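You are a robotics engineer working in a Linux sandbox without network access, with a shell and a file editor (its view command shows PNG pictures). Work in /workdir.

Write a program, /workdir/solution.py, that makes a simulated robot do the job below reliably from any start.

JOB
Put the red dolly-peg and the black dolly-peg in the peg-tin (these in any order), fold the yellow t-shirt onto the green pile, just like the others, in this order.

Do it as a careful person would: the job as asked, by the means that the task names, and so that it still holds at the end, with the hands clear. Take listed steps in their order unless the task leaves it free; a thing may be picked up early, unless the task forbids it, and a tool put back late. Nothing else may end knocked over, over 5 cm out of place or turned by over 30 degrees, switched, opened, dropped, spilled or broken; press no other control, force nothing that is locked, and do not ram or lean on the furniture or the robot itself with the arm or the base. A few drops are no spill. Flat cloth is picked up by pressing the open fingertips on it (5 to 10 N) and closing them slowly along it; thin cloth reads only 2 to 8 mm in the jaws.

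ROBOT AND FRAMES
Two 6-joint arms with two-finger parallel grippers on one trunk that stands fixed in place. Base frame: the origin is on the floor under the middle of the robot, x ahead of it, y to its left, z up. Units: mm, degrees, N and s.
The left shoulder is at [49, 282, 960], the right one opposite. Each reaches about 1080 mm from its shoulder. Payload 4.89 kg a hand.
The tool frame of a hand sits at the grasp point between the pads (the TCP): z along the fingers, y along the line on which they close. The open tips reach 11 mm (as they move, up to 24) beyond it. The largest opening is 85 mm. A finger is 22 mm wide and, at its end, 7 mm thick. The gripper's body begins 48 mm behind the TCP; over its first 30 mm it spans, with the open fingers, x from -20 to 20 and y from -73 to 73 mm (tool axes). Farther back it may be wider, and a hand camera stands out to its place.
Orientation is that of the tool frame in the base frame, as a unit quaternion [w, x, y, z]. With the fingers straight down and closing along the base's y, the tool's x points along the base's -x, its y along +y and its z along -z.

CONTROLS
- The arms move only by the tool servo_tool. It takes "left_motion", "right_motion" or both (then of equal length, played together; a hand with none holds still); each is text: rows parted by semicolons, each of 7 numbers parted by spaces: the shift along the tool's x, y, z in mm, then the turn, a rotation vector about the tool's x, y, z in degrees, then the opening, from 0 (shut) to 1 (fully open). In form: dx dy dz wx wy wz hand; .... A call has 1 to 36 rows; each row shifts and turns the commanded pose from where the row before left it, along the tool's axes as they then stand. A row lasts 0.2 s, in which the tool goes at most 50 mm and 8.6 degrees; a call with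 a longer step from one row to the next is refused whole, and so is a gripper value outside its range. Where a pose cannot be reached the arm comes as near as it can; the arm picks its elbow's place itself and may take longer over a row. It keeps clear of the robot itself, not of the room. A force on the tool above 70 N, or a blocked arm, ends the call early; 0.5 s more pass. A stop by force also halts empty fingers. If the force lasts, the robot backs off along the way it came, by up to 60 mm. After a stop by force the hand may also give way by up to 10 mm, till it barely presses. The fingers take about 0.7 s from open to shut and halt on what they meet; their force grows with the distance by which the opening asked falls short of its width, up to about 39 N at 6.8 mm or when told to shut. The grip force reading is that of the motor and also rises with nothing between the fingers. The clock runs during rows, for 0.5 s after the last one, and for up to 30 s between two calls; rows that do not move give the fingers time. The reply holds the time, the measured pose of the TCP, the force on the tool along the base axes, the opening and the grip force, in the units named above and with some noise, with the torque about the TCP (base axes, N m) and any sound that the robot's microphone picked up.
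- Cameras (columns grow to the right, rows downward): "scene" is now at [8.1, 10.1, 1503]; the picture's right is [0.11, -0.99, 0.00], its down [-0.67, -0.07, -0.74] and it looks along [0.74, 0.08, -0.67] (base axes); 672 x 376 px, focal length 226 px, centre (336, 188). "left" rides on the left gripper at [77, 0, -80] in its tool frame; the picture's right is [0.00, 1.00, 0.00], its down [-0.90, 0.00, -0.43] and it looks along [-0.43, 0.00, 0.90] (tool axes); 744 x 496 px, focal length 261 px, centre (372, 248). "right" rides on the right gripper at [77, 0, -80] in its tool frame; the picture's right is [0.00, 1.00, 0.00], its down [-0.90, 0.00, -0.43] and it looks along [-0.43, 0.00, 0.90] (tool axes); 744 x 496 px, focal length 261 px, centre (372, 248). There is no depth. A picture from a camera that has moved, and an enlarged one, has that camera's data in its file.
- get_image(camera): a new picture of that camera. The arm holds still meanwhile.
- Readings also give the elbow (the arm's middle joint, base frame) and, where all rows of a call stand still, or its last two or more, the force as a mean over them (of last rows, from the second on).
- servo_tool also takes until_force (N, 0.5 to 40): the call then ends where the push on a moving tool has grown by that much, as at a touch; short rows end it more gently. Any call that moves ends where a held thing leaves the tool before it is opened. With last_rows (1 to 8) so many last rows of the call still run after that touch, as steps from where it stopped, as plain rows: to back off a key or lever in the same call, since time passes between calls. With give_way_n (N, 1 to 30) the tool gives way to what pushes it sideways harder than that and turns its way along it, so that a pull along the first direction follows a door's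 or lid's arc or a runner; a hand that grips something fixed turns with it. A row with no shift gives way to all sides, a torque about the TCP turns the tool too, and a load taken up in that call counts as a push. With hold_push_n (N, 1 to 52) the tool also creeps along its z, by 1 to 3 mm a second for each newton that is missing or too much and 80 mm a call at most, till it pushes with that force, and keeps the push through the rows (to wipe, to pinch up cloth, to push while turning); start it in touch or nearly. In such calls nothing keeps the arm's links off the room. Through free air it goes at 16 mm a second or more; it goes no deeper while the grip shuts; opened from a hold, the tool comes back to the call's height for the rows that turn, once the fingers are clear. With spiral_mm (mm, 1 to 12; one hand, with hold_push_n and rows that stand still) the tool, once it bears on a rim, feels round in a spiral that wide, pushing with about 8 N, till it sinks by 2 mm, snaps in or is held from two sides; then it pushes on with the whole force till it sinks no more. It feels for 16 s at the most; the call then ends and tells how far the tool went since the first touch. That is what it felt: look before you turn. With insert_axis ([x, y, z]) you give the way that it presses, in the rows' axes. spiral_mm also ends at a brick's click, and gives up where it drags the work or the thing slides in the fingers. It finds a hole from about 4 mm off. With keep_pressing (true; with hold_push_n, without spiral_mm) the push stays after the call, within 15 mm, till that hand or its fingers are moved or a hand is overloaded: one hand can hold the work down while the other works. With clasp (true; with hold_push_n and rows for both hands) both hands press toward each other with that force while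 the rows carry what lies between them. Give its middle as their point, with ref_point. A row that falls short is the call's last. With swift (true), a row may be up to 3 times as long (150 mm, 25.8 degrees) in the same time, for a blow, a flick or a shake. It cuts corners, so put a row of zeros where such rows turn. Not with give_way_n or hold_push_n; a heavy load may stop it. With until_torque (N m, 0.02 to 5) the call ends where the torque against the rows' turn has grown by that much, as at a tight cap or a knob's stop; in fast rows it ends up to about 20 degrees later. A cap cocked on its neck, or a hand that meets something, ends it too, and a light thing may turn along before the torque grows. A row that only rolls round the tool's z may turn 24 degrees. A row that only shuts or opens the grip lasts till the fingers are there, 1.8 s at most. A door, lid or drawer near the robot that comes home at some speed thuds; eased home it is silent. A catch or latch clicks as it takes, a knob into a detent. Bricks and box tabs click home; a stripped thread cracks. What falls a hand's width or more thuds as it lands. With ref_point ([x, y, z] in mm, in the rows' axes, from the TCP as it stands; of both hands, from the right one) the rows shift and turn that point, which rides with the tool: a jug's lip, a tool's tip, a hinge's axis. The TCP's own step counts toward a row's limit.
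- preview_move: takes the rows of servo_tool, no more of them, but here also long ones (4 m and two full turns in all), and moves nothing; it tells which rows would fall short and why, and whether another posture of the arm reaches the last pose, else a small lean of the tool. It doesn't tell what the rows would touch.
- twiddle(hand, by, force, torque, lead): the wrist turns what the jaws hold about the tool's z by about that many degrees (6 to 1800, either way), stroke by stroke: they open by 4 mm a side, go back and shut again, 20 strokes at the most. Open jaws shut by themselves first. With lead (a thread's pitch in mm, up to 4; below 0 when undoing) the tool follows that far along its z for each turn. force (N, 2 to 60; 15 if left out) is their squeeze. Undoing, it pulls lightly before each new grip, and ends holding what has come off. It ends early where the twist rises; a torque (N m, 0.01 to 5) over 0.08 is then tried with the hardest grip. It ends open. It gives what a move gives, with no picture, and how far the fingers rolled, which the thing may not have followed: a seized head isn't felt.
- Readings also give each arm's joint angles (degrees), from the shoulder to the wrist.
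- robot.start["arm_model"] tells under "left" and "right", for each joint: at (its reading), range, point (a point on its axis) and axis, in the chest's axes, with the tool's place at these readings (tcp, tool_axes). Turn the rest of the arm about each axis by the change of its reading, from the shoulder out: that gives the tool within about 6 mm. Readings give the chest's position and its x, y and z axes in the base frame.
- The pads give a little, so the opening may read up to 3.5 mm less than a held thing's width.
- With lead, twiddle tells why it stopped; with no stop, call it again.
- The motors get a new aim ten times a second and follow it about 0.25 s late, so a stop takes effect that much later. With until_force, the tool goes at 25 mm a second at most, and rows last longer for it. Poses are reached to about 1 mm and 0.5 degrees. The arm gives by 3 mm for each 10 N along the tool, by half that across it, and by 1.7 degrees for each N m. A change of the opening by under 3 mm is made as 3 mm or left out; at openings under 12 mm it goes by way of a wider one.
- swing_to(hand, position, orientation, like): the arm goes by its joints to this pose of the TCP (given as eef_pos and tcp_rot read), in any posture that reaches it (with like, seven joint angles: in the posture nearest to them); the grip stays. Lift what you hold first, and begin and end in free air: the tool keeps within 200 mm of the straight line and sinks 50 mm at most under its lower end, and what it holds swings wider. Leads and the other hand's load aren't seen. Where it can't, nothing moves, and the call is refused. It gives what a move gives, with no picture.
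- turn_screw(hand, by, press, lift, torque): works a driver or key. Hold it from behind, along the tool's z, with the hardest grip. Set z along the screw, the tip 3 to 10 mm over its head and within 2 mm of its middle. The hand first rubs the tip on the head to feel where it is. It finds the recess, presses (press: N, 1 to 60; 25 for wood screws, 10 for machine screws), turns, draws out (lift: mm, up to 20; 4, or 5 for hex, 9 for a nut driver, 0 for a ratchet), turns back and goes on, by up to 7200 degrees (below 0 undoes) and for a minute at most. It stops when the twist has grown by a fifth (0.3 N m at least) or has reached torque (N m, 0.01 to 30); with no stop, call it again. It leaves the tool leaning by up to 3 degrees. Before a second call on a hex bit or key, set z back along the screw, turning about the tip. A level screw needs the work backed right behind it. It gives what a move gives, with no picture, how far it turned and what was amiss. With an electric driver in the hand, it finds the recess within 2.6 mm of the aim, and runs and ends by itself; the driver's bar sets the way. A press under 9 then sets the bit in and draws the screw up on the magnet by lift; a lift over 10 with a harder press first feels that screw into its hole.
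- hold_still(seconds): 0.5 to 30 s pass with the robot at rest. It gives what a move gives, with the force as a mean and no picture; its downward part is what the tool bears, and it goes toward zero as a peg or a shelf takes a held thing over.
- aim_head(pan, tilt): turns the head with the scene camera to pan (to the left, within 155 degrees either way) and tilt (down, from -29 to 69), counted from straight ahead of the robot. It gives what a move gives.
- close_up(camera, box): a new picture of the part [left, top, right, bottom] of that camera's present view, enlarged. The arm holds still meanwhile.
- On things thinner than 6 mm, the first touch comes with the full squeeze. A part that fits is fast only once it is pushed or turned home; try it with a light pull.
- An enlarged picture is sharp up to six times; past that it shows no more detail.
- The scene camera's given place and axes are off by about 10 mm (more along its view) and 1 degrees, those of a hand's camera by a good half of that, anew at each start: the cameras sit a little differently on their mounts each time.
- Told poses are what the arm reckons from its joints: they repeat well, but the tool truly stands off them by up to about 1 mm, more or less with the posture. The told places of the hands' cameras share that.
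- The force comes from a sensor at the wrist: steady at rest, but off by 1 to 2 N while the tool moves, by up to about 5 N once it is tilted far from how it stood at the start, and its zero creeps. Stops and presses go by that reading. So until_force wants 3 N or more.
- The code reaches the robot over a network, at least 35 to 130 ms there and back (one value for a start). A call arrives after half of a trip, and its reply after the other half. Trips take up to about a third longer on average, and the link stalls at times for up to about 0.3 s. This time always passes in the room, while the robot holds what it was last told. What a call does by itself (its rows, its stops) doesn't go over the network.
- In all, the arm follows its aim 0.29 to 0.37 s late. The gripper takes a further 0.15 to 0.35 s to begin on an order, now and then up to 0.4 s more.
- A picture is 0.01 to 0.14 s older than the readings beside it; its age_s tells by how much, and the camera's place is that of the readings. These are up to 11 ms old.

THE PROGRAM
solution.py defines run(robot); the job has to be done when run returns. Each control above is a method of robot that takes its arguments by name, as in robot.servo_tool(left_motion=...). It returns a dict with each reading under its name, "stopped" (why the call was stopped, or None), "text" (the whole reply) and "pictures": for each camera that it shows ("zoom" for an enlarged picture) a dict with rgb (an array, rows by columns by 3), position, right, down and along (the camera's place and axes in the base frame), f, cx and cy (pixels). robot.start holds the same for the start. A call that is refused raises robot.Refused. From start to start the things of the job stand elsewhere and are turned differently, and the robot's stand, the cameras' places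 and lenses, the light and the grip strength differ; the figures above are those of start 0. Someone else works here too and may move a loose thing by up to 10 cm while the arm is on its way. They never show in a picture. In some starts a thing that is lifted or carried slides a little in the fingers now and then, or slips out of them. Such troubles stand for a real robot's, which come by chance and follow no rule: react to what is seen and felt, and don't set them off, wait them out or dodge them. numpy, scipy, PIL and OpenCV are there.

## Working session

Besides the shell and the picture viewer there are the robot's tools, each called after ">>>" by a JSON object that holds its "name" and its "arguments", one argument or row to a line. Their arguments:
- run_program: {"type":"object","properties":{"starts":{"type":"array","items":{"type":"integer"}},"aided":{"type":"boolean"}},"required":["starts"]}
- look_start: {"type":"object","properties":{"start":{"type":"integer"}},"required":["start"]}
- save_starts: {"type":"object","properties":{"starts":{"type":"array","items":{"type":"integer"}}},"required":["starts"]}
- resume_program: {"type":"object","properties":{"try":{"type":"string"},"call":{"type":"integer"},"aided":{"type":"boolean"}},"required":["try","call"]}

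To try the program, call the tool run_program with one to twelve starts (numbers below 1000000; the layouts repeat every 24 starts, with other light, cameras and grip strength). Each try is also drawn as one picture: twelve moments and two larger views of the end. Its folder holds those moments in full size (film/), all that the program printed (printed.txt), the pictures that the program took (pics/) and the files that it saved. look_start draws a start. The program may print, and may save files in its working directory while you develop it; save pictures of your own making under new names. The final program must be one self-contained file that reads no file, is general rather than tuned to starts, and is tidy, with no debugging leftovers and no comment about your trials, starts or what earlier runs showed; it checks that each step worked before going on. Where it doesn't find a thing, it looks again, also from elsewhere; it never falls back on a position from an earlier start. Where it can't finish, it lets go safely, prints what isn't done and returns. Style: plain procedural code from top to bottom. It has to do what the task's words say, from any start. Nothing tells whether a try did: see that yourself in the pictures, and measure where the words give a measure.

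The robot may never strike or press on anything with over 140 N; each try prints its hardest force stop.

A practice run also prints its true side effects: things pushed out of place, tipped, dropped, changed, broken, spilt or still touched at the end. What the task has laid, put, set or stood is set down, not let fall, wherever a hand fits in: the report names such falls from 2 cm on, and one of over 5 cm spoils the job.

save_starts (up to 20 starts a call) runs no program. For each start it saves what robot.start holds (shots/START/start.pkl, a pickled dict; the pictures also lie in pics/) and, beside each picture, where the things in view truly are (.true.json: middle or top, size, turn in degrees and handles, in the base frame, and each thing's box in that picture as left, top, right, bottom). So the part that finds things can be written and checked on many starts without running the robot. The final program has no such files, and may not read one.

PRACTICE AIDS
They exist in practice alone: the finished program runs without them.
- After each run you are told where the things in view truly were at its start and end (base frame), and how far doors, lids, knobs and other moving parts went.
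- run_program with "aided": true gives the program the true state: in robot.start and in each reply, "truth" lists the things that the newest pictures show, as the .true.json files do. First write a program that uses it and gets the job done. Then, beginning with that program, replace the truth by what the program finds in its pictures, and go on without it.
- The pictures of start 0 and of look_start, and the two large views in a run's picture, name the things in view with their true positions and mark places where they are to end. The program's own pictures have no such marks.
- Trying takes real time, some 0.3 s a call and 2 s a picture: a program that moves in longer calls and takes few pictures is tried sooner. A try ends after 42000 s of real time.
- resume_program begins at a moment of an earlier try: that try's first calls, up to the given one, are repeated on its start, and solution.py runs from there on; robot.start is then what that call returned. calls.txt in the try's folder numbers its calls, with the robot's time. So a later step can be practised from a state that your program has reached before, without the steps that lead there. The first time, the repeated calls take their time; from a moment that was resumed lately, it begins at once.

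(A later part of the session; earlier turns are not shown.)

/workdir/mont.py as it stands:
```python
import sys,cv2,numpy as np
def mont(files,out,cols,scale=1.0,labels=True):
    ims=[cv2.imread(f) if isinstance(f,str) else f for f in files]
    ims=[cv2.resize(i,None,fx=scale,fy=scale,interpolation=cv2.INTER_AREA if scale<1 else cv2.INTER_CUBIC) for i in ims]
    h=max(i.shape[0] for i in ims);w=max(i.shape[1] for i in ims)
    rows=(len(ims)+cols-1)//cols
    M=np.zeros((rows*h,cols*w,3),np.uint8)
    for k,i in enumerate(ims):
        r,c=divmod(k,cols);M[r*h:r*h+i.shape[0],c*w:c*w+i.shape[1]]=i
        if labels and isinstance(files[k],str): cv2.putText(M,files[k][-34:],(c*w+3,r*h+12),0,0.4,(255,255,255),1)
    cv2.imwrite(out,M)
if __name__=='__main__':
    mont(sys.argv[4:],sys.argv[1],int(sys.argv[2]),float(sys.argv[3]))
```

```bash
cd /workdir && cat src/d_cloth.py dev/dbg.py dev/e5.py dev/tools.py
```

```text
# ---------------------------------------------------------------- handling cloth

P = dict(opening=40.0, push=False, closing_rows=5)


def cloth_pixels(picture):
    """The pixels that show the yellow shirt."""
    masks = colours(picture)
    parts = blobs(morph(masks["yellow"], cv2.MORPH_CLOSE, 2), 40)
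    return ndimage.binary_fill_holes(np.any([part for part in parts if part.sum() > 0.05 * parts[0].sum()], 0)) if parts else None


def cloth_points(picture, height=4.0):
    """Points of the table, 2 mm apart, that the shirt covers in a picture."""
    near, right, left = S["edges"]
    cells = grid((near - 30, right), (1300.0, left), 2.0)
    pixels = cloth_pixels(picture)
    if pixels is None:
        return np.zeros((0, 2))
    return cells[from_above(picture, pixels, cells, S["table"] + height) > 0.5]


def tip_of(points, way, inset=20.0):
    """The outermost spot of points along a direction, and a spot a little inside it."""
    along = points @ way
    tip = points[along > along.max() - 4].mean(0)
    near = (np.abs(along - along.max() + inset) < 5) & (np.linalg.norm(points - tip, axis=1) < inset + 18)
    return tip, points[near].mean(0) if near.any() else tip - inset * way


def tips_at(spot, height, yaw, pitch, opening):
    """The tool pose whose fingertips stand at a height over a spot."""
    rotation = tool(yaw, pitch)
    return above(spot, height + 11.0 * abs(np.sin(np.radians(pitch)))) - tip_reach(opening) * rotation[:, 2], rotation


def pinch_posture(hand, spots, closing):
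    """The yaw and the least pitch with which a hand reaches spots, closing along a heading; None if it cannot."""
    options = []
    for yaw in (closing - 90.0, closing + 90.0):
        for pitch in np.arange(-45.0, 36.0, 5.0):
            poses = [tips_at(spot, height, yaw, pitch, 30.0) for spot in spots for height in (0.0, 90.0)]
            if min(reach_left(hand, *pose) for pose in poses) > 8:
                options.append((abs(pitch) + 0.15 * abs(posture(hand, *poses[0])[1]), yaw, pitch))
    return min(options)[1:] if options else None


def holds_cloth(hand):
    return S["aim"][hand][2] < 1 and grip_width(hand) > 0.9


def pinch(plans, opening=None):
    """Press the open fingertips on cloth and close them along it; plans give (spot, yaw, pitch) for each hand."""
    opening = opening or P["opening"]

    def pose(hand, height, width):
        return (*tips_at(plans[hand][0], height, *plans[hand][1:], width), width)

    move({hand: [pose(hand, 30.0, opening), pose(hand, 8.0, opening)] for hand in plans}, speed=110.0)
    widths = [*np.linspace(opening, 0, P["closing_rows"] + 1)[1:], 0.0, 0.0]
    if P["push"]:
        rows = {hand: [(pose(hand, 3.0 - 0.1 * k, opening)[0], pose(hand, 0, 0)[1], width) for k, width in enumerate([opening] * 4 + widths)] for hand in plans}
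        play(rows, hold_push_n=7.0)
    else:
        play({hand: [pose(hand, height, opening) for height in (4.0, 1.0, -0.5)]
              + [pose(hand, -0.5 + 0.1 * k, width) for k, width in enumerate(widths)] for hand in plans})
    return all(holds_cloth(hand) for hand in plans)


def pinch_tip(hand, spot, way):
    """Pinch the tip of the shirt that points along a direction near a spot, as a close look shows it."""
    for _ in range(3):
        stance = pinch_posture(hand, [spot], heading(way) + 90.0)
        if stance is None:
            return False
        position, rotation = tips_at(spot, 110.0, *stance, 60.0)
        lifted = place(hand)
        lifted[2] = max(lifted[2], position[2] - 30)
        move({hand: [(lifted, None, None), (position, rotation, FULL_OPENING)]}, speed=350.0)
        points = cloth_points(take(hand))
        points = points[np.linalg.norm(points - spot, axis=1) < 130]
        if len(points) < 50:
            return False
        spot, before = tip_of(points, way)[1], spot
        say('tip', before, '->', spot)
        if np.linalg.norm(spot - before) < 40:
            break
    stance = pinch_posture(hand, [spot], heading(way) + 90.0)
    return stance is not None and pinch({hand: (spot, *stance)})


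def aloft(hand, spot, height, yaw):
    """A waypoint with the fingertips at a height over a spot, as upright as the arm's reach allows."""
    rotation = leant_tool(hand, above(spot, height + 24.0), yaw, spare=25.0)
    return above(spot, height) - 20.0 * rotation[:, 2], rotation, None


def held_spot(hand):
    position, rotation = S["aim"][hand][:2]
    return position + 20.0 * rotation[:, 2]


def hang_length(picture, top):
    """How far the shirt hangs down below a point."""
    pixels = np.argwhere(cloth_pixels(picture))[:, ::-1]
    origin, ways = rays(picture, pixels)
    level = unit(top[:2] - origin[:2])
    return top[2] - (origin[2] + ways[:, 2] * ((top[:2] - origin[:2]) @ level) / (ways[:, :2] @ level)).min()


def let_go(hands, opening=34.0):
    set_opening({hand: opening for hand in hands}, rows=3)
    move({hand: (place(hand) + 70.0 * UP, None, None) for hand in hands}, speed=200.0)

# ---- development only
import time, pickle
def _wrap_robot(robot):
    class W:
        Refused = robot.Refused
        start = robot.start
        def __getattr__(self, name):
            f = getattr(robot, name)
            def call(**kw):
                if time.time() - LOG['t0'] > LOG['limit']: raise TimeoutError('dev time limit')
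                t = time.time(); r = f(**kw); LOG['n'] += 1
                if r.get('truth'): LOG['truth'] = r['truth']
                if name in ('servo_tool', 'hold_still', 'swing_to'):
                    hs = [h for h in HANDS if h + '_motion' in kw] or HANDS
                    n = max([kw[h + '_motion'].count(';') + 1 for h in HANDS if h + '_motion' in kw] or [0])
                    LOG['lines'].append('#%d t=%.1f real %.0f rows %d %s ' % (LOG['n'], r['clock'], time.time() - t, n, {k: v for k, v in kw.items() if 'motion' not in k} or '') + ' '.join('%s %s F%s w%.1f g%.0f' % (h[0], r[h + '_eef_pos'], r[h + '_force'], r[h + '_grip_width'], r[h + '_finger_force']) for h in hs) + ' ' + (r['stopped'] or '')[:90] + ''.join(' | ' + l for l in r['text'].split('\n') if any(w in l for w in ('short', 'sound', 'heard', 'clear', 'slid', 'left the'))))
                elif name in ('get_image', 'close_up'):
                    y = [t for t in r.get('truth') or [] if 'yellow' in t['name']]
                    LOG['lines'].append('#%d %s %s ' % (LOG['n'], name, kw['camera']) + (str({k: (np.array(v).astype(int).tolist() if k != 'lies_open' else v) for k, v in y[0].items() if k not in ('name', 'box', 'corners')}) if y else ''))
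                    p = dict(list(r['pictures'].values())[0]) if len(r['pictures']) == 1 else dict(r['pictures']['zoom' if name == 'close_up' else kw['camera']])
                    p['png'] = cv2.imencode('.png', p.pop('rgb')[..., ::-1])[1]
                    p.update(n=LOG['n'], camera=kw['camera'], truth=r.get('truth'), reply={k: v for k, v in S['reply'].items() if k not in ('pictures', 'text', 'arm_model', 'truth')}, tag=LOG['tag'], table=S['table'], mount={k: v.copy() for k, v in S['mount'].items()}, white=dict(S['white']))
                    LOG['pics'].append(p)
                return r
            return call
    return W()
LOG = dict(t0=time.time(), limit=3000, n=0, lines=[], pics=[], tag='', truth=None, data={})
def say(*a):
    LOG['lines'].append('   ' + ' '.join(str(np.round(x, 1).tolist() if isinstance(x, (np.ndarray, float, np.floating)) else x) for x in a))
def tag(t):
    LOG['tag'] = t; say('==', t)
def truth(name):
    return [t for t in LOG['truth'] if name in t['name']][0]
LAYOUTS = {0: [501, 251, 1065], 1: [572, 184, 1082], 2: [563, 345, 1028], 3: [616, 477, 1101], 4: [642, 328, 1091], 5: [533, 173, 1010], 6: [500, 253, 1098], 7: [589, 334, 1046], 8: [603, 254, 1076], 9: [680, 157, 1002], 10: [501, 252, 1075], 11: [584, 194, 1091], 12: [540, 342, 1048], 13: [544, 135, 1088], 14: [651, 407, 996], 15: [664, 418, 1036], 16: [561, 435, 1102], 17: [577, 224, 1075], 18: [607, 229, 1068], 19: [550, 544, 1031], 20: [453, 403, 1104], 21: [660, 432, 1077], 22: [590, 466, 1023], 23: [526, 349, 1061]}
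def layout(robot):
    return min(LAYOUTS, key=lambda k: np.linalg.norm(np.subtract(LAYOUTS[k], robot.start['left_eef_pos'])))
def run(robot):
    t0 = time.time(); LOG['truth'] = robot.start.get('truth')
    try:
        main(_wrap_robot(robot))
    except Exception:
        import traceback; say(traceback.format_exc()); print(traceback.format_exc()[-500:])
    finally:
        open('log.txt', 'w').write('\n'.join(LOG['lines']) + '\n')
        pickle.dump(dict(pics=LOG['pics'], data=LOG['data']), open('pics.pkl', 'wb'))
        print('real %.0f' % (time.time() - t0))
def air_view(c):
    return take("scene", [(x, c + y, z) for x in (650.0, 850.0) for y in (-400, 400) for z in (740.0, 1400.0)])
def shirt():
    t = truth('yellow'); return np.array(t['own_corners'] + [t['neck']], float)
def yaw_of(hand):
    return heading(-S['aim'][hand][1][:, 0]) if S['aim'][hand][1][2, 2] < -0.7 else 0.0
def main(robot):
    k = layout(robot); LOG['limit'] = 2700
    V = [0, 1, 3, 5, 9, 12, 13, 19, 20, 21, 22, 23].index(k)
    P.update(opening=(30.0, 45.0, 60.0)[V % 3], push=V // 3 % 2 == 1, closing_rows=(5, 8)[V // 6])
    begin(robot); survey()
    left = put_pegs_in_tin()
    say('edges', np.array(S['edges']), 'tin', S['tin'], 'pile', S['pile'], 'left over', left, P)
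    if left: print('left over', left)
    c = max(0.0, S['pile'][1] + 450.0); near = S['edges'][0]
    tag('heap')
    points = cloth_points(table_view())
    middle = points.mean(0)
    way = np.array([0.0, (-1.0, 1.0)[V % 2]])
    spot = tip_of(points, way)[1]
    x0 = near + 150
    for trial in range(5):
        tag('pinch%d' % trial)
        ok = pinch_tip('left', spot, way); take('left')
        if not ok:
            say('MISS'); let_go(['left']); withdraw(['left'])
            spot = tip_of(cloth_points(table_view()), way, 30.0)[1]; continue
        y0 = c - 300
        tag('hang%d' % trial)
        here = held_spot('left')
        stop = move({'left': [(place('left') + 120 * UP, None, None), aloft('left', (x0, y0 + 60), 640.0, -60.0)]}, speed=300.0)
        note(robot.hold_still(seconds=0.5))
        L = hang_length(air_view(c), held_spot('left')); say('hang', L, stop)
        if not holds_cloth('left'):
            say('LOST'); let_go(['left']); withdraw(['left'])
            spot = tip_of(cloth_points(table_view()), way, 30.0)[1]; continue
        tag('lay%d' % trial)
        move({'left': [aloft('left', (x0, y0), min(L + 10, 640), -60.0), aloft('left', (x0, y0 + L + 30), 22.0, -90.0)]}, speed=240.0)
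        way = np.array([0.0, -1.0])
        points = cloth_points(table_view())
        tip, spot = tip_of(points, way)
        D = np.linalg.norm(spot - held_spot('left')[:2]); say('laid', tip, spot, D)
        if trial and L > 470 and holds_cloth('left'):
            break
        let_go(['left'])
    else:
        print('no diagonal'); return
    tag('second')
    for trial in range(3):
        ok = pinch_tip('right', spot, way); take('right')
        if ok: break
        say('MISS'); let_go(['right'])
    else:
        print('no second'); return
    D = np.linalg.norm(held_spot('left') - held_spot('right')); say('apart', D)
    def both(x, h, D, yaws): return {hand: aloft(hand, (x, c + SIDE[hand] * D / 2), h, yaws[hand]) for hand in HANDS}
    def through(*steps): return {hand: [s[hand] for s in steps] for hand in HANDS}
    def stretch(most):
        move({hand: (place(hand) + [0, SIDE[hand] * most, 0], None, None) for hand in HANDS}, speed=25.0, until_force=3.5)
        D = held_spot('left')[1] - held_spot('right')[1]; say('stretched', D); return D
    yaws = dict(left=-90.0, right=-90.0)
    tag('diag')
    move(through(both(x0, 100.0, D - 10, yaws), both(near + 40, 440.0, D - 10, yaws)), speed=240.0)
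    air_view(c)
    D = stretch(30.0) - 6
    L = hang_length(air_view(c), (held_spot('left') + held_spot('right')) / 2); say('hang', L)
    L = min(L, 400.0)
    if not all(map(holds_cloth, HANDS)): print('lost diag'); return
    tag('diaglay')
    move(through(both(near + 35, L + 5, D, yaws), both(min(near + 60 + L, 930.0), 25.0, D, yaws)), speed=240.0)
    way = np.array([-1.0, 0.0])
    points = cloth_points(table_view())
    tip, spot = tip_of(points, way)
    hand = 'left' if spot[1] > c else 'right'
    say('C', tip, spot, hand)
    let_go([hand])
    tag('third')
    for trial in range(3):
        ok = pinch_tip(hand, spot, way); take(hand)
        if ok: break
        say('MISS'); let_go([hand])
    else:
        print('no third'); return
    yaws[hand] = -90.0 * SIDE[hand]
    D = min(np.linalg.norm(held_spot('left') - held_spot('right')), 420.0)
    tag('tips')
    move(through({h: (place(h) + 100 * UP, None, None) for h in HANDS}, both(x0, 470.0, D, yaws)), speed=240.0)
    air_view(c)
    T = shirt(); say('spans', np.linalg.norm(T[2] - T[3]))
    D = stretch(90.0) - 6
    L = hang_length(air_view(c), (held_spot('left') + held_spot('right')) / 2); say('hang', L)
    L = min(L, 450.0)
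    if not all(map(holds_cloth, HANDS)): print('lost tips'); return
    tag('flat')
    if V % 4 < 2:
        move(through(both(near + 25, L + 20, D, yaws), both(near + 25, L, D, yaws), both(min(near + 50 + L, 1010.0), 14.0, D, yaws)), speed=240.0)
    else:
        move(through(both(1000.0, L + 20, D, yaws), both(1010.0, L, D, yaws), both(near + 40, 14.0, D, yaws)), speed=240.0)
    table_view()
    let_go(HANDS)
    move({h: (above((760, c + 130 * SIDE[h]), 330.0), tool(0, 0), FULL_OPENING) for h in HANDS}, speed=400.0)
    take('left'); take('right')
    withdraw(HANDS); table_view()
    print('done', truth('yellow')['lies_open'], 'sim', S['reply']['clock'])
import pickle,numpy as np,cv2,sys,glob,os
sys.path.insert(0,'/workdir')
from mont import mont
def load(d):
    D=pickle.load(open(f'/workdir/runs/{d}/pics.pkl','rb'))
    for p in D['pics']: p['rgb']=np.ascontiguousarray(cv2.imdecode(p['png'],1)[...,::-1])
    return D
def bgr(p,label=None):
    im=np.ascontiguousarray((p['rgb'] if isinstance(p,dict) else p)[...,::-1])
    if label is None and isinstance(p,dict): label='%d %s'%(p['n'],p['tag'])
    if label: cv2.putText(im,label,(4,22),0,.7,(0,0,0),4);cv2.putText(im,label,(4,22),0,.7,(255,255,255),1)
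    return im
def runs(n):
    return sorted([os.path.basename(d) for d in glob.glob('/workdir/runs/%03d_*'%n)],key=lambda s:int(s.split('start')[1].split('_')[0]))
```

```bash
cd /workdir && cat dev/cloth.py dev/world.py dev/l1.py
```

```text
"""A rough position-based model of the shirt (mm, s; z = 0 is the table top)."""
import numpy as np, cv2
from scipy.spatial import Delaunay
from jit import Jit
HALF = [(145, 0), (145, 280), (197, 248), (252, 327), (145, 400), (50, 432), (25, 419)]
def outline(half=HALF):
    h = np.array(half, float); return np.vstack([h, (h * (-1, 1))[::-1]])
def mesh(step, seed=0):
    O = outline(); pts = []
    for a, b in zip(O, np.roll(O, -1, 0)):
        n = max(1, round(np.linalg.norm(b - a) / step)); pts += [a + (b - a) * k / n for k in range(n)]
    Of = O.astype(np.float32); rng = np.random.default_rng(seed)
    n = round(290 / step); su = 290 / n
    for u in (np.arange(-20, 40) * su - 145):
        for v in np.arange(0, 440, 280 / round(280 / step)):
            if cv2.pointPolygonTest(Of, (u, v), True) > .55 * step: pts.append(np.array([u, v]) + rng.normal(size=2) * .02)
    U = np.array(pts); T = Delaunay(U).simplices
    ar = lambda T: np.abs(np.linalg.det(U[T[:, 1:]] - U[T[:, :1]])) / 2
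    T = T[ar(T) > 10]; T = T[[cv2.pointPolygonTest(Of, tuple(U[t].mean(0)), True) > 0 for t in T]]
    return U, T.astype(np.int64), ar(T)
def find_pairs():
    n = 0
    for t in range(NT):
        a = X[T[t, 0]]; b = X[T[t, 1]]; c = X[T[t, 2]]
        m = (a + b + c) / 3.0; r = TR[t] + MARGIN; r = r * r
        q = cross(b - a, c - a); q = q / sqrt(dot(q, q) + 1e-9)
        for i in range(N):
            d = X[i] - m
            if dot(d, d) < r:
                h = dot(d, q)
                if abs(h) < MARGIN and n < 39999:
                    e = U[i] - TC[t]
                    if i != T[t, 0] and i != T[t, 1] and i != T[t, 2]:
                        e = X[i] - a; f = cross(b - a, c - a); qq = 1.0 / (dot(f, f) + 1e-9); u = dot(cross(e, c - a), f) * qq; v = dot(cross(b - a, e), f) * qq
                        if min(min(u, v), 1.0 - u - v) > -0.4:
                            PR[n, 0] = i; PR[n, 1] = t; PS[n] = h / (abs(h) + 1e-12); n += 1
    I[1] = n
    n = 0
    for k in range(NE):
        EM[k] = (X[E[k, 0]] + X[E[k, 1]]) * 0.5
    for k in range(NE):
        m = EM[k]; a = X[E[k, 0]]; b = X[E[k, 1]] - a; r = EL[k] * 0.5 + MARGIN * 0.5
        for j in range(k):
            d = EM[j] - m; h = r + EL[j] * 0.5
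            if dot(d, d) < h * h:
                e = EC[j] - EC[k]
                if E[j, 0] != E[k, 0] and E[j, 0] != E[k, 1] and E[j, 1] != E[k, 0] and E[j, 1] != E[k, 1]:
                    c = X[E[j, 0]]; f = X[E[j, 1]] - c; q = cross(b, f); qq = dot(q, q)
                    if qq > 500.0:
                        d = c - a; h = dot(d, q) / sqrt(qq)
                        if abs(h) < MARGIN * 0.7 and n < 39999:
                            u = dot(cross(d, f), q) / qq; v = dot(cross(d, b), q) / qq
                            if u > -0.2 and u < 1.2 and v > -0.2 and v < 1.2:
                                QR[n, 0] = k; QR[n, 1] = j; QS[n] = h / (abs(h) + 1e-12); n += 1
    I[3] = n
def step():
    for s in range(I[0]):
        for i in range(N):
            F[i] = GRAV
        for k in range(NB):
            i = B[k, 0]; j = B[k, 1]; l = B[k, 2]; n = B[k, 3]
            c = (X[i] + V[i] * P[5]) * K[k, 0] + (X[j] + V[j] * P[5]) * K[k, 1] + (X[l] + V[l] * P[5]) * K[k, 2] + (X[n] + V[n] * P[5]) * K[k, 3]
            c = c * P[0]
            F[i] -= c * K[k, 0]; F[j] -= c * K[k, 1]; F[l] -= c * K[k, 2]; F[n] -= c * K[k, 3]
        for i in range(N):
            X0[i] = X[i]; X[i] += (V[i] * P[1] + F[i] * DT) * DT
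        for k in range(NE):
            i = E[k, 0]; j = E[k, 1]; d = X[j] - X[i]; h = 1.0 - EL[k] / sqrt(dot(d, d) + 1e-9)
            if h < 0.0:
                h = h * P[4]
            d = d * (h * EK[k] * 0.5); X[i] += d; X[j] -= d
        for k in range(I[1]):
            i = PR[k, 0]; t = PR[k, 1]; j = T[t, 0]; l = T[t, 1]; n = T[t, 2]
            a = X[j]; b = X[l] - a; c = X[n] - a; d = X[i] - a; q = cross(b, c); qq = 1.0 / (dot(q, q) + 1e-9)
            u = dot(cross(d, c), q) * qq; v = dot(cross(b, d), q) * qq; w = 1.0 - u - v
            q = q * sqrt(qq); h = dot(d, q)
            if min(min(u, v), w) < -0.06:
                PS[k] = h / (abs(h) + 1e-12)
                continue
            h = THICK - h * PS[k]
            if h > 0.0:
                q = q * PS[k]; qq = 1.0 / (1.0 + u * u + v * v + w * w)
                d = X[i] - X0[i] - (X[j] - X0[j]) * w - (X[l] - X0[l]) * u - (X[n] - X0[n]) * v
                g = max(h * ALPHA - dot(d, q) * min(h * 0.3, 1.0), 0.0); d = d - q * dot(d, q); d = d * min(1.0, P[3] * g / sqrt(dot(d, d) + 1e-18))
                c = q * (max(h - g - SLOP, 0.0) * PUSH * qq); d = (q * g - d) * qq + c
                X[i] += d; X[j] -= d * w; X[l] -= d * u; X[n] -= d * v
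                X0[i] += c; X0[j] -= c * w; X0[l] -= c * u; X0[n] -= c * v
        for k in range(I[3]):
            i = E[QR[k, 0], 0]; j = E[QR[k, 0], 1]; l = E[QR[k, 1], 0]; n = E[QR[k, 1], 1]
            a = X[i]; b = X[j] - a; c = X[l]; f = X[n] - c; d = c - a; q = cross(b, f); qq = 1.0 / (dot(q, q) + 1e-9)
            u = dot(cross(d, f), q) * qq; v = dot(cross(d, b), q) * qq; q = q * sqrt(qq); h = dot(d, q)
            if min(min(u, v), min(1.0 - u, 1.0 - v)) < -0.03 or qq > 0.002:
                QS[k] = h / (abs(h) + 1e-12)
                continue
            h = THICK * 0.85 - h * QS[k]
            if h > 0.0:
                q = q * QS[k]; qq = 0.5 / (1.0 + u * u + v * v - u - v)
                d = (X[l] - X0[l]) * (1.0 - v) + (X[n] - X0[n]) * v - (X[i] - X0[i]) * (1.0 - u) - (X[j] - X0[j]) * u
                g = max(h * ALPHA - dot(d, q) * min(h * 0.3, 1.0), 0.0); d = d - q * dot(d, q); d = d * min(1.0, P[3] * g / sqrt(dot(d, d) + 1e-18))
                c = q * (max(h - g - SLOP, 0.0) * PUSH * qq); d = (q * g - d) * qq + c
                X[l] += d * (1.0 - v); X[n] += d * v; X[i] -= d * (1.0 - u); X[j] -= d * u
                X0[l] += c * (1.0 - v); X0[n] += c * v; X0[i] -= c * (1.0 - u); X0[j] -= c * u
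        for k in range(I[2]):
            GX[k] += GV[k]; t = GT[k]; i = T[t, 0]; j = T[t, 1]; l = T[t, 2]
            d = (GX[k] - X[i] * GB[k, 0] - X[j] * GB[k, 1] - X[l] * GB[k, 2]) / dot(GB[k], GB[k])
            X[i] += d * GB[k, 0]; X[j] += d * GB[k, 1]; X[l] += d * GB[k, 2]; GF[k] += d
        for i in range(N):
            a = X[i]; h = 1.0 - a.z; q = UPV
            if a.x < P[6]:
                if P[6] - a.x > 1.0:
                    h = -1.0
            if h > 3.0:
                h = a.x - P[6] + 1.0; q = BACK
            d = a - BOX[0]; u = dot(d, BOX[1]); v = dot(d, BOX[2])
            b = max(abs(u) - P[7], 0.0) * (u / (abs(u) + 1e-9)) * BOX[1] + max(abs(v) - P[8], 0.0) * (v / (abs(v) + 1e-9)) * BOX[2] + max(d.z, 0.0) * UPV
            w = sqrt(dot(b, b) + 1e-12); mu = P[2]
            if 9.0 - w > h and 9.0 - w > 0.0:
                h = 9.0 - w; q = b / w; mu = P[3]
            if h > 0.0:
                d = a - X0[i]; d = d - q * dot(d, q)
                a = a + q * h - d * min(1.0, mu * h / sqrt(dot(d, d) + 1e-18)); X[i] = a
            V[i] = (a - X0[i]) / DT
class Cloth:
    def __init__(s, spacing=20.0, bend=9.0, mu_table=0.6, mu_self=0.4, damp=2.0, soft=0.3, shear=0.5, dt=0.0008):
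        U, T, area = mesh(spacing); s.U, s.T, s.dt = U, T, dt; N = len(U); pad = lambda a: np.ascontiguousarray(np.c_[a, np.zeros((len(a), 4 - a.shape[1]))])
        edges = {}
        for t in T:
            for k in range(3): edges.setdefault(tuple(sorted((t[k], t[k - 1]))), []).append(t[k - 2])
        E = np.array(list(edges), np.int64); E = np.ascontiguousarray(E[np.random.default_rng(0).permutation(len(E))]); B = []; K = []
        cot = lambda a, b: a @ b / abs(a[0] * b[1] - a[1] * b[0])
        for (i, j), o in edges.items():
            if len(o) == 2:
                e = U[j] - U[i]; c = [cot(e, U[o[0]] - U[i]), cot(e, U[o[1]] - U[i]), cot(-e, U[o[0]] - U[j]), cot(-e, U[o[1]] - U[j])]
                A = sum(abs(e[0] * (U[k] - U[i])[1] - e[1] * (U[k] - U[i])[0]) / 2 for k in o)
                B.append((i, j, *o)); K.append(np.array([c[2] + c[3], c[0] + c[1], -c[0] - c[2], -c[1] - c[3]]) / np.sqrt(A))
        z = lambda *n: np.zeros(n); zi = lambda *n: np.zeros(n, np.int64); s.area = area.sum()
        s.e = e = dict(N=N, NT=len(T), NE=len(E), NB=len(B), U=pad(U), T=np.ascontiguousarray(T), E=E, B=np.array(B, np.int64), K=np.array(K), X=pad(np.c_[U, np.ones(N)]), X0=z(N, 4), V=z(N, 4), F=z(N, 4),
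                 EL=np.linalg.norm(U[E[:, 0]] - U[E[:, 1]], axis=1), EC=pad(U[E].mean(1)), EM=z(len(E), 4), TC=pad(U[T].mean(1)), TR=np.linalg.norm(U[T] - U[T].mean(1, keepdims=True), axis=2).max(1),
                 PR=zi(40000, 2), PS=z(40000), QR=zi(40000, 2), QS=z(40000), I=zi(8), GX=z(200, 4), GV=z(200, 4), GB=z(200, 4), GF=z(200, 4), GT=zi(200), BOX=z(3, 4),
                 P=np.array([bend ** 3 * 9810 / (s.area / N), 1 - damp * dt, mu_table, mu_self, soft, 0.01, -1e4, 98.0, 80.0]), NEAR2=float((0.9 * spacing) ** 2),
                 ALPHA=0.02, SLOP=1.7, PUSH=0.5, EK=np.where(np.abs(U[E[:, 0]] - U[E[:, 1]]).min(1) > 0.8 * spacing, shear, 1.0), MARGIN=8.0, THICK=3.0, DT=dt, GRAV=[0, 0, -9810.0, 0], UPV=[0, 0, 1.0, 0], BACK=[-1.0, 0, 0, 0])
        e['BOX'][:] = [[5000, 0, 33, 0], [1, 0, 0, 0], [0, 1, 0, 0]]
        s.X = e['X'][:, :3]; s.V = e['V'][:, :3]; s.pairs = Jit(find_pairs, e); s.step = Jit(step, e)
    def run(s, seconds, targets=None):
        """Advance; the held points go straight to the targets. Returns the mean force (N) on each, for a 55 g shirt."""
        e = s.e; chunks = max(1, round(seconds / (10 * s.dt))); e['I'][0] = 10; n = e['I'][2]; e['GF'][:] = 0
        if n: e['GV'][:n, :3] = (targets - e['GX'][:n, :3]) / (10 * chunks)
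        for _ in range(chunks): s.pairs(); s.step()
        return -e['GF'][:n, :3] / (10 * chunks) / s.dt ** 2 * 0.055 / len(s.U) / 1000
    def hold(s, tris, bary):
        e = s.e; n = e['I'][2] = len(tris)
        if n: e['GT'][:n] = tris; e['GB'][:n, :3] = bary; e['GX'][:n, :3] = s.at(tris, bary)
    def at(s, tris, bary): return (s.X[s.T[tris]] * np.asarray(bary)[..., None]).sum(1)
    def bary(s, P, q):
        a, b, c = (P[s.T[:, k]] for k in range(3)); cr = lambda a, b: a[:, 0] * b[:, 1] - a[:, 1] * b[:, 0]
        d = cr(b - a, c - a) + 1e-9; u = cr(q - a, c - a) / d; v = cr(b - a, q - a) / d
        return np.stack([1 - u - v, u, v], 1)
    def material(s, uv):
        w = s.bary(s.U, np.asarray(uv, float)); t = w.min(1).argmax(); return t, w[t]
    def where(s, uv):
        t, w = s.material(uv); return s.at([t], [w])[0]
    def crossings(s):
        e = s.e; E = e['E']; X = s.X; a = X[s.T[:, 0]]; b = X[s.T[:, 1]] - a; c = X[s.T[:, 2]] - a; n = np.cross(b, c); p = X[E[:, 0]]; d = X[E[:, 1]] - p
        k, t = np.nonzero(np.linalg.norm((p + d / 2)[:, None] - (a + (b + c) / 3), axis=2) < 32)
        ok = ~(E[k][:, :, None] == s.T[t][:, None]).any((1, 2)); k, t = k[ok], t[ok]; dt = lambda a, b: (a * b).sum(1)
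        f = dt(a[t] - p[k], n[t]) / (dt(d[k], n[t]) + 1e-12); q = p[k] + d[k] * f[:, None] - a[t]; u = dt(np.cross(q, c[t]), n[t]) / dt(n[t], n[t]); v = dt(np.cross(b[t], q), n[t]) / dt(n[t], n[t])
        return int(((f > 0) & (f < 1) & (u > 0) & (v > 0) & (u + v < 1)).sum())
"""A stand-in robot round the rough cloth model."""
import sys; sys.path[:0] = ['/workdir/dev', '/workdir']
import numpy as np, cv2, pickle, os
from scipy.spatial.transform import Rotation as R
from cloth import Cloth
from jit import Jit
from mont import mont
cv2.setNumThreads(1)
Z0 = np.array([0, 0, 740.0])
def raster():
    for t in range(I[0]):
        a = A[t, 0]; y = BF[t, 1]
        for r in range(BX[t, 1], BX[t, 3]):
            x = BF[t, 0]
            for c in range(BX[t, 0], BX[t, 2]):
                w = CX[t] * x + CY[t] * y + C0[t]
                if min(min(w.x, w.y), w.z) > -1e-9:
                    d = dot(w, A[t]); k = r * I[1] + c
                    if d > ZB[k]:
                        ZB[k] = d; ID[k] = t; BW[k] = w * A[t] / d
                x += 1.0
            y += 1.0
RE = dict(I=np.zeros(4, np.int64), BX=np.zeros((4000, 4), np.int64), ID=np.zeros(744 * 496, np.int64), ZB=np.zeros(744 * 496), BW=np.zeros((744 * 496, 4)), **{k: np.zeros((4000, 4)) for k in ('A', 'BF', 'CX', 'CY', 'C0')})
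RASTER = Jit(raster, RE)
def rasterise(pix, invz, T, W, H):
    ok = np.nonzero((invz[T] > 0).all(1))[0]; P = pix[T[ok]]; n = len(ok)
    M = np.concatenate([P, np.ones((n, 3, 1))], 2); M[:, 0, 0] += 1e-7; M[:, 1, 1] += 1e-7; Mi = np.linalg.inv(M)
    lo = np.clip(np.ceil(P.min(1)), 0, (W, H)); hi = np.clip(np.floor(P.max(1)) + 1, 0, (W, H))
    RE['BX'][:n] = np.c_[lo, hi]; RE['BF'][:n, :2] = lo; RE['A'][:n, :3] = invz[T[ok]]
    for k, name in enumerate(('CX', 'CY', 'C0')): RE[name][:n, :3] = Mi[:, k]
    RE['I'][:2] = n, W; RE['ID'][:] = n; RE['ZB'][:] = 0; RASTER()
    return np.append(ok, -1)[RE['ID'][:W * H]].reshape(H, W), RE['BW'][:W * H, :3].reshape(H, W, 3), RE['ZB'][:W * H].reshape(H, W)
def tube(a, b, r, n=8, r2=None):
    d = (b - a) / np.linalg.norm(b - a); u = np.cross(d, [.3, .5, .81]); u /= np.linalg.norm(u); v = np.cross(d, u)
    ring = np.array([u * np.cos(t) + v * np.sin(t) for t in np.arange(n) * 2 * np.pi / n])
    return np.vstack([a + r * ring, b + (r2 or r) * ring, a, b]), np.array([t for k in range(n) for j in [(k + 1) % n] for t in ((k, j, n + k), (j, n + j, n + k), (k, j, 2 * n), (n + k, n + j, 2 * n + 1))])
BOXT = np.array([(0,1,3),(0,3,2),(4,5,7),(4,7,6),(0,1,5),(0,5,4),(2,3,7),(2,7,6),(0,2,6),(0,6,4),(1,3,7),(1,7,5)])
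def box(p, m, lo, hi): return p + np.array([(x, y, z) for x in (lo[0], hi[0]) for y in (lo[1], hi[1]) for z in (lo[2], hi[2])]) @ m.T, BOXT
def capsules(h, p, m):
    sg = 1.0 if h == 'left' else -1.0; base = np.array([60, 420 * sg, 960.]); z = m[:, 2]; w = p - 242 * z; d = w - base
    a = np.arctan2(d[1], d[0]) + sg * np.arcsin(134 / max(np.hypot(*d[:2]), 135)); u = np.array([np.cos(a), np.sin(a), 0]); n = np.array([-u[1], u[0], 0])
    link = np.cross(z, n); link /= np.linalg.norm(link); end = w - 100 * link; r = (end - base) @ u; hh = end[2] - 960; D = min(np.hypot(r, hh), 816.9)
    e = np.arctan2(hh, r) + np.arccos((425 ** 2 + D * D - 392 ** 2) / (2 * 425 * D)); elbow = base + 425 * (u * np.cos(e) + np.array([0, 0, np.sin(e)])); w1 = base + r * u + [0, 0, hh]
    return [(p - 90 * z, w, 40), (w, end, 42), (end, w1, 42), (w1, elbow, 42), (elbow - sg * 138 * n, base - sg * 138 * n, 58), (elbow, elbow - sg * 138 * n, 60),
            (p + m @ [0, -50, -70], p + m @ [0, 50, -70], 24), (p + m @ [77, 0, -80], p + m @ [40, 0, -130], 17), (p + 12 * z, p - 50 * z, 16)]
def gap(A, B):
    t = np.linspace(0, 1, 9)[:, None]; f = lambda C: (np.concatenate([a + t * (b - a) for a, b, r in C]), np.repeat([c[2] for c in C], 9))
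    (p, r), (q, s) = f(A), f(B); return (np.linalg.norm(p[:, None] - q, axis=2) - r[:, None] - s).min()
class World:
    class Refused(Exception): pass
    def __init__(s, G, seed=0, pile=None, **kw):
        s.G = G; s.rng = rng = np.random.default_rng(seed); s.c = Cloth(**{**dict(bend=16.0), **kw}); s.t = 0; s.active = 0; s.warn = []; s.film = []; s.slip = 0
        py = rng.uniform(-600, -190); s.pile = np.array(pile if pile is not None else [rng.uniform(760, 850), py, rng.uniform(-30, 30)])
        right = max(s.pile[1] - rng.uniform(290, 430), -1005); s.edges = (590.0, right, right + 1400); a = np.radians(s.pile[2])
        s.pm = np.array([[np.cos(a), -np.sin(a), 0], [np.sin(a), np.cos(a), 0], [0, 0, 1]])
        s.c.e['BOX'][:, :3] = [[*s.pile[:2], 33], s.pm[:, 0], s.pm[:, 1]]; s.c.e['P'][6] = 590
        s.pose = {h: [np.array([540, y, 1130.]), np.diag([-1., 1, -1]), 85.0] for h, y in (('left', 610), ('right', -610))}
        s.held = {'left': None, 'right': None}; s.force = {h: np.zeros(3) for h in s.pose}; s.head = (4.0, 37.0); s.start = s.reply()
    def lay(s, x, y, deg, face_up=False):
        c = s.c; a = np.radians(deg); u = c.U[:, 0] * (1 if face_up else -1); v = c.U[:, 1] - 215
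        c.X[:] = np.c_[x + v * np.cos(a) + u * np.sin(a), y + v * np.sin(a) - u * np.cos(a), 1 + 0 * u]; c.V[:] = 0
    def heap(s):
        c, rng = s.c, s.rng; x, y = rng.uniform(780, 880), s.pile[1] + rng.uniform(620, 760); s.lay(900, y, rng.uniform(0, 360), rng.random() < .3)
        t, w = c.material((rng.uniform(-110, 110), rng.uniform(130, 380))); c.hold([t], [w]); top = np.array([[x, y, 400.]]); c.run(1.3, top); c.run(.8, top)
        c.run(1.0, top + [*rng.normal(size=2) * 40, -290]); c.hold([], []); c.run(1.2); c.X[:, :2] += (x, y) - c.X[:, :2].mean(0); c.run(.3); c.V[:] = 0
    def truth(s):
        c = s.c; return [dict(name='yellow harvest t-shirt', centre=c.X.mean(0) + Z0, own_corners=[c.where(u) + Z0 for u in ((140, 5), (-140, 5), (-243, 326), (243, 326))], neck=c.where((0, 415)) + Z0, lies_open=round(s.cover(), 2))]
    def cover(s):
        im = np.zeros((800, 1200), np.uint8)
        for t in ((s.c.X[s.c.T][..., :2] - (400, -1100))[..., ::-1] / 2 * 16).astype(np.int32): cv2.fillConvexPoly(im, t, 1, 8, 4)
        return (im.sum() * 4 - 0.5 * 4 * (cv2.morphologyEx(im, cv2.MORPH_GRADIENT, np.ones((2, 2))).sum())) / s.c.area
    def reply(s, stopped=None):
        r = dict(stopped=stopped, text='', clock=s.t)
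        for h, (p, m, w) in s.pose.items():
            q = R.from_matrix(m).as_quat(); f = s.force[h].round(1).tolist()
            r.update({h + '_eef_pos': p.round(1).tolist(), h + '_tcp_rot': [q[3], *q[:3]], h + '_grip_width': max(w, min(2.0 * len(s.held[h][0]) / 2, 9) if s.held[h] else 0), h + '_force': f, h + '_mean force': f, h + '_finger_force': 0})
        return r
    def grab(s, h, w0):
        p, m, _ = s.pose[h]; c = s.c; T, B, L = [], [], []; tip = p + 22 * m[:, 2] - Z0; pitch = abs(m[2, 0])
        def column(x, y):
            q = tip + m[:, 0] * x + m[:, 1] * y; w = c.bary(c.X[:, :2], q[:2]); t = np.nonzero(w.min(1) >= 0)[0]; z = c.at(t, w[t])[:, 2] if len(t) else np.zeros(0)
            keep = (z > tip[2] - 11 * pitch - 9) & (z < tip[2] + 75); o = np.argsort(-z[keep]); return t[keep][o], w[t][keep][o]
        for x in (-6, 6):
            cols = {y: column(x, y) for y in (-w0 / 2 - 2, -w0 / 4, 0, w0 / 4, w0 / 2 + 2)}; ys = list(cols); used = []
            for y in (ys[0], ys[4], ys[2], ys[1], ys[3]):
                for k, (t, w) in enumerate(zip(*cols[y])):
                    uv = w @ c.U[c.T[t]]; outer = abs(y) > w0 / 2
                    if outer or all(np.linalg.norm(uv - u) > w0 * .8 + 10 for u in used):
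                        used.append(uv); T.append(t); B.append(w); L.append((x, np.sign(y) * (1.5 + 2.0 * (len(cols[y][0]) - 1 - k)), 21 - 11 * pitch if outer else 15 - 2.5 * (len(cols[y][0]) - k)))
        if T: s.held[h] = [T, B, np.array(L), (c.at(T, B) + Z0 - p) @ m, 0.0]
        s.sync()
    def sync(s):
        H = [v for v in s.held.values() if v]; s.c.hold(sum([v[0] for v in H], []), sum([v[1] for v in H], []))
    def advance(s, dt):
        s.t += dt; H = {h: v for h, v in s.held.items() if v}
        if not H and np.percentile(np.abs(s.c.V), 99) < 6 and s.t > getattr(s, 'awake', 0): return
        if H: s.awake = s.t + .6
        elif s.t > getattr(s, 'awake', 0) + 1.5: s.c.V[:] = 0; return
        s.active += dt; tg = []
        for h, v in H.items():
            v[4] = min(1, v[4] + dt / .45); p, m, _ = s.pose[h]; tg.append(p - Z0 + (v[3] + v[4] * (v[2] - v[3])) @ m.T)
        tg = np.concatenate(tg) if tg else None
        if H: tg[:, 2] = np.maximum(tg[:, 2], 1.0)
        F = s.c.run(dt, tg); k = 0; s.force = {h: np.zeros(3) for h in s.pose}
        for h, v in H.items(): s.force[h] = F[k:k + len(v[0])].sum(0); k += len(v[0])
    def hold_still(s, seconds): s.advance(seconds + .5); return s.reply()
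    def aim_head(s, pan, tilt): s.head = (pan, tilt); return s.reply()
    def servo_tool(s, **kw):
        f = 3 if kw.get('swift') else 1; G = s.G
        rows = {h: np.array([[float(v) for v in r.split()] for r in kw[h + '_motion'].split(';')]) for h in s.pose if h + '_motion' in kw}; n = len(list(rows.values())[0]); assert n <= 36
        stopped = None; f0 = {h: s.force[h].copy() for h in s.pose}; s.advance(.15)
        for k in range(n):
            a = {h: list(s.pose[h]) for h in rows}; dt = .2
            for h in rows:
                r = rows[h][k]; assert np.linalg.norm(r[:3]) <= 50 * f and np.linalg.norm(r[3:6]) <= 8.6 * f, r
                if 'until_force' in kw: dt = max(dt, np.linalg.norm(r[:3]) / 25)
                if r[6] * 85 < a[h][2] - 2 and not s.held[h]:
                    s.wide = getattr(s, 'wide', {}); s.wide.setdefault(h, a[h][2])
                    if r[6] * 85 < 14 and a[h][2] >= 14: s.grab(h, s.wide[h])
                else: getattr(s, 'wide', {}).pop(h, None)
                if r[6] * 85 > 15 and s.held[h] or s.held[h] and s.rng.random() < s.slip: s.held[h] = None; s.sync(); stopped = None if r[6] * 85 > 15 else 'the held thing left the tool'
            parts = int(np.ceil(dt / .1))
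            for j in range(1, parts + 1):
                for h in rows:
                    r = rows[h][k]; p, m, w = a[h]; s.pose[h] = [p + m @ r[:3] * j / parts, m @ R.from_rotvec(r[3:6] * j / parts, degrees=True).as_matrix(), r[6] * 85]
                    if 'until_force' in kw and (f0[h] - s.force[h]) @ (m @ r[:3]) / (np.linalg.norm(r[:3]) + 1e-9) > kw['until_force'] * .4: stopped = 'the force changed'
                s.advance(dt / parts)
                if stopped: break
            for h in rows:
                p, m, w = s.pose[h]; left = G['reach_left'](h, p, m)
                if left < -3: s.warn.append(('reach', h, G['LOG']['tag'], int(left)))
                if np.linalg.norm(s.force[h]) > 12: s.warn.append(('pull', h, G['LOG']['tag'], int(np.linalg.norm(s.force[h]))))
                pts = p + G['hand_shape'](w) @ m.T
                if pts[:, 2].min() < 736: s.warn.append(('table', h, G['LOG']['tag'], int(pts[:, 2].min())))
                loc = np.abs((pts - [*s.pile[:2], 740]) @ s.pm)
                if (loc < (105, 88, 38)).all(1).any(): s.warn.append(('pile', h, G['LOG']['tag'], 0))
            g = gap(*[capsules(h, *s.pose[h][:2]) for h in s.pose])
            if g < 15: s.warn.append(('arms', '', G['LOG']['tag'], int(g)))
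            if stopped: break
        s.advance(.5); return s.reply(stopped)
    def camera(s, name):
        if name == 'scene':
            a, t = np.radians(s.head); al = np.array([np.cos(a) * np.cos(t), np.sin(a) * np.cos(t), -np.sin(t)]); r = np.array([np.sin(a), -np.cos(a), 0])
            return dict(position=np.array([8., 10, 1503]), right=r, down=np.cross(al, r), along=al, f=226.0, cx=336.0, cy=188.0), 672, 376
        p, m, _ = s.pose[name]
        return dict(position=p + m @ [77, 0, -80], right=m[:, 1], down=m @ [-.902, 0, -.432], along=m @ [-.432, 0, .902], f=261.0, cx=372.0, cy=248.0), 744, 496
    def render(s, cam, W, H, name='', arms=True, faces=False):
        c = s.c; parts = [(c.X + Z0, c.T), box(np.array([*s.pile[:2], 740]), s.pm, (-107, -88, 0), (107, 88, 41)), box(np.array([*s.pile[:2], 740]), s.pm, (-85, -35, 0), (-20, 35, 41.5))]
        for h, (p, m, w) in s.pose.items():
            if not arms: break
            parts += [box(p, m, (-11, sg * w / 2, -45), (11, sg * (w / 2 + 8), s.G['tip_reach'](w))) for sg in (-1, 1)]
            parts += [tube(*cp) for k, cp in enumerate(capsules(h, p, m)[:8]) if h != name or k == 6]
        off = np.cumsum([0] + [len(p[0]) for p in parts]); X = np.concatenate([p[0] for p in parts]); T = np.concatenate([p[1] + o for p, o in zip(parts, off)]); who = np.repeat(np.arange(len(parts)), [len(p[1]) for p in parts])
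        A = np.stack([cam['right'], cam['down'], cam['along']], 1); L = (X - cam['position']) @ A; invz = np.where(L[:, 2] > 10, 1 / np.maximum(L[:, 2], 1), 0)
        ids, bw, zb = rasterise(cam['f'] * L[:, :2] * invz[:, None] + (cam['cx'] - .5, cam['cy'] - .5), invz, T, W, H)
        u, v = np.meshgrid((np.arange(W, dtype='f4') + .5 - cam['cx']) / cam['f'], (np.arange(H, dtype='f4') + .5 - cam['cy']) / cam['f']); ray = [A[k, 0] * u + A[k, 1] * v + A[k, 2] for k in range(3)]
        d = (740 - cam['position'][2]) / np.minimum(ray[2], -1e-6); x = cam['position'][0] + d * ray[0]; y = cam['position'][1] + d * ray[1]
        table = (x > 590) & (x < 1400) & (y > s.edges[1]) & (y < s.edges[2]); im = np.where(table[..., None], np.uint8([165, 155, 140]), np.uint8([95, 88, 82]))
        on = (ids >= 0) & ~(table & (zb * d < .999)); t = ids[on]; n = np.cross(X[T[:, 1]] - X[T[:, 0]], X[T[:, 2]] - X[T[:, 0]]); n /= np.linalg.norm(n, axis=1)[:, None] + 1e-9
        col = np.array([(165, 128, 40), (75, 110, 60), (90, 55, 100)] + [(45, 45, 45)] * len(parts), float)[who][t]
        front = (((cam['position'] - X[T[:, 0]]) * n).sum(1) > 0)[t]; cl = who[t] == 0; uv = (c.U[c.T[t[cl]]] * bw[on][cl][..., None]).sum(1)
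        cc = col[cl]; pr = front[cl] & (uv[:, 1] < 305) & (np.abs(uv[:, 0]) < (uv[:, 1] - 232) * .55); cc[pr] = (100, 55, 95)
        if faces: cc[~front[cl]] = (190, 110, 50); cc[(uv[:, 1] > 395) & (np.abs(uv[:, 0]) < 55)] *= .6; cc[uv[:, 1] < 12] *= .75
        col[cl] = cc; im[on] = np.clip(col * (.6 + .45 * np.abs(n @ [.3, .25, .92]))[t][:, None], 0, 255)
        return dict(cam, rgb=im)
    def get_image(s, camera):
        return dict(pictures={camera: s.render(*s.camera(camera), camera)}, truth=s.truth())
    def close_up(s, camera, box):
        cam, W, H = s.camera(camera); k = min(W / (box[2] - box[0]), H / (box[3] - box[1]))
        cam.update(f=cam['f'] * k, cx=(cam['cx'] - (box[0] + box[2]) / 2) * k + W / 2, cy=(cam['cy'] - (box[1] + box[3]) / 2) * k + H / 2)
        return dict(pictures=dict(zoom=s.render(cam, W, H, camera)), truth=s.truth())
    def snap(s, label='', size=200, span=700.0, centre=None):
        m = (s.c.X.max(0) + s.c.X.min(0)) / 2 if centre is None else centre; high = s.c.X[:, 2].max() > 160
        cam = dict(position=m + Z0 + [-5000, 0, 0], right=[0, -1., 0], down=[0, 0, -1.], along=[1., 0, 0]) if high else dict(position=np.array([m[0], m[1], 5740.]), right=[0, -1., 0], down=[-1., 0, 0], along=[0, 0, -1.])
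        im = np.ascontiguousarray(s.render(dict(cam, f=5000 * size / span, cx=size / 2, cy=size / 2), size, size, arms=False, faces=True)['rgb'][..., ::-1])
        for h in s.pose:
            if s.held[h]:
                d = s.pose[h][0] + 20 * s.pose[h][1][:, 2] - cam['position']; cv2.circle(im, tuple((np.array([d @ cam['right'], d @ cam['down']]) * size / span + size / 2).astype(int)), 3, (0, 0, 0), -1)
        cv2.putText(im, label, (2, 11), 0, .38, (255, 255, 255), 1); s.film.append(im); return im
def start(src, seed, **kw):
    G = {}; exec(compile(src, 'solution.py', 'exec'), G); w = World(G, seed, **kw); G['begin'](w); S = G['S']
    S.update(edges=w.edges, pile=np.array([*w.pile, 202, 170, 40.]), tin=np.array([1070, w.pile[1], 90, 165, 96, 40.]), white={c: np.array([165, 155, 140.]) for c in ('scene', 'left', 'right')})
    S['whole']['scene'] = dict(w.get_image('scene')['pictures']['scene'], camera='scene'); return G, w
def source(*extra):
    import glob; return ''.join(open(f).read() for f in sorted(glob.glob('/workdir/src/*.py')) + ['/workdir/dev/dbg.py'] + ['/workdir/dev/%s.py' % e for e in extra])
def sheet(films, out='v/a.png', cols=None):
    cols = cols or max(map(len, films)); z = np.zeros_like(films[0][0]); mont([im for f in films for im in (f + [z] * cols)[:cols]], out, cols)
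def pmap(f, items):
    import multiprocessing as mp
    with mp.get_context('fork').Pool(2) as p: return p.map(f, items, 1)
from world import *
import time
def one(seed):
    G,w=start(source('e5'),seed); w.heap(); w.snap('heap')
    G.update(begin=lambda r:None,survey=lambda:None,put_pegs_in_tin=lambda:[],layout=lambda r:[0,1,3,5,9,12,13,19][seed%8]); G['S']['robot']=r=G['_wrap_robot'](w)
    t0=G['tag']
    def tag(t):
        if G['LOG']['tag'][:3] in('han','lay','dia','tip','fla'): w.snap(G['LOG']['tag'])
        t0(t)
    G['tag']=tag; t=time.time()
    G['main'](r); w.snap('end'); print(seed,time.time()-t,w.active,w.c.crossings(),sorted(set(x[:3] for x in w.warn)))
    return w.film
sheet(pmap(one,range(6)),cols=9)
```

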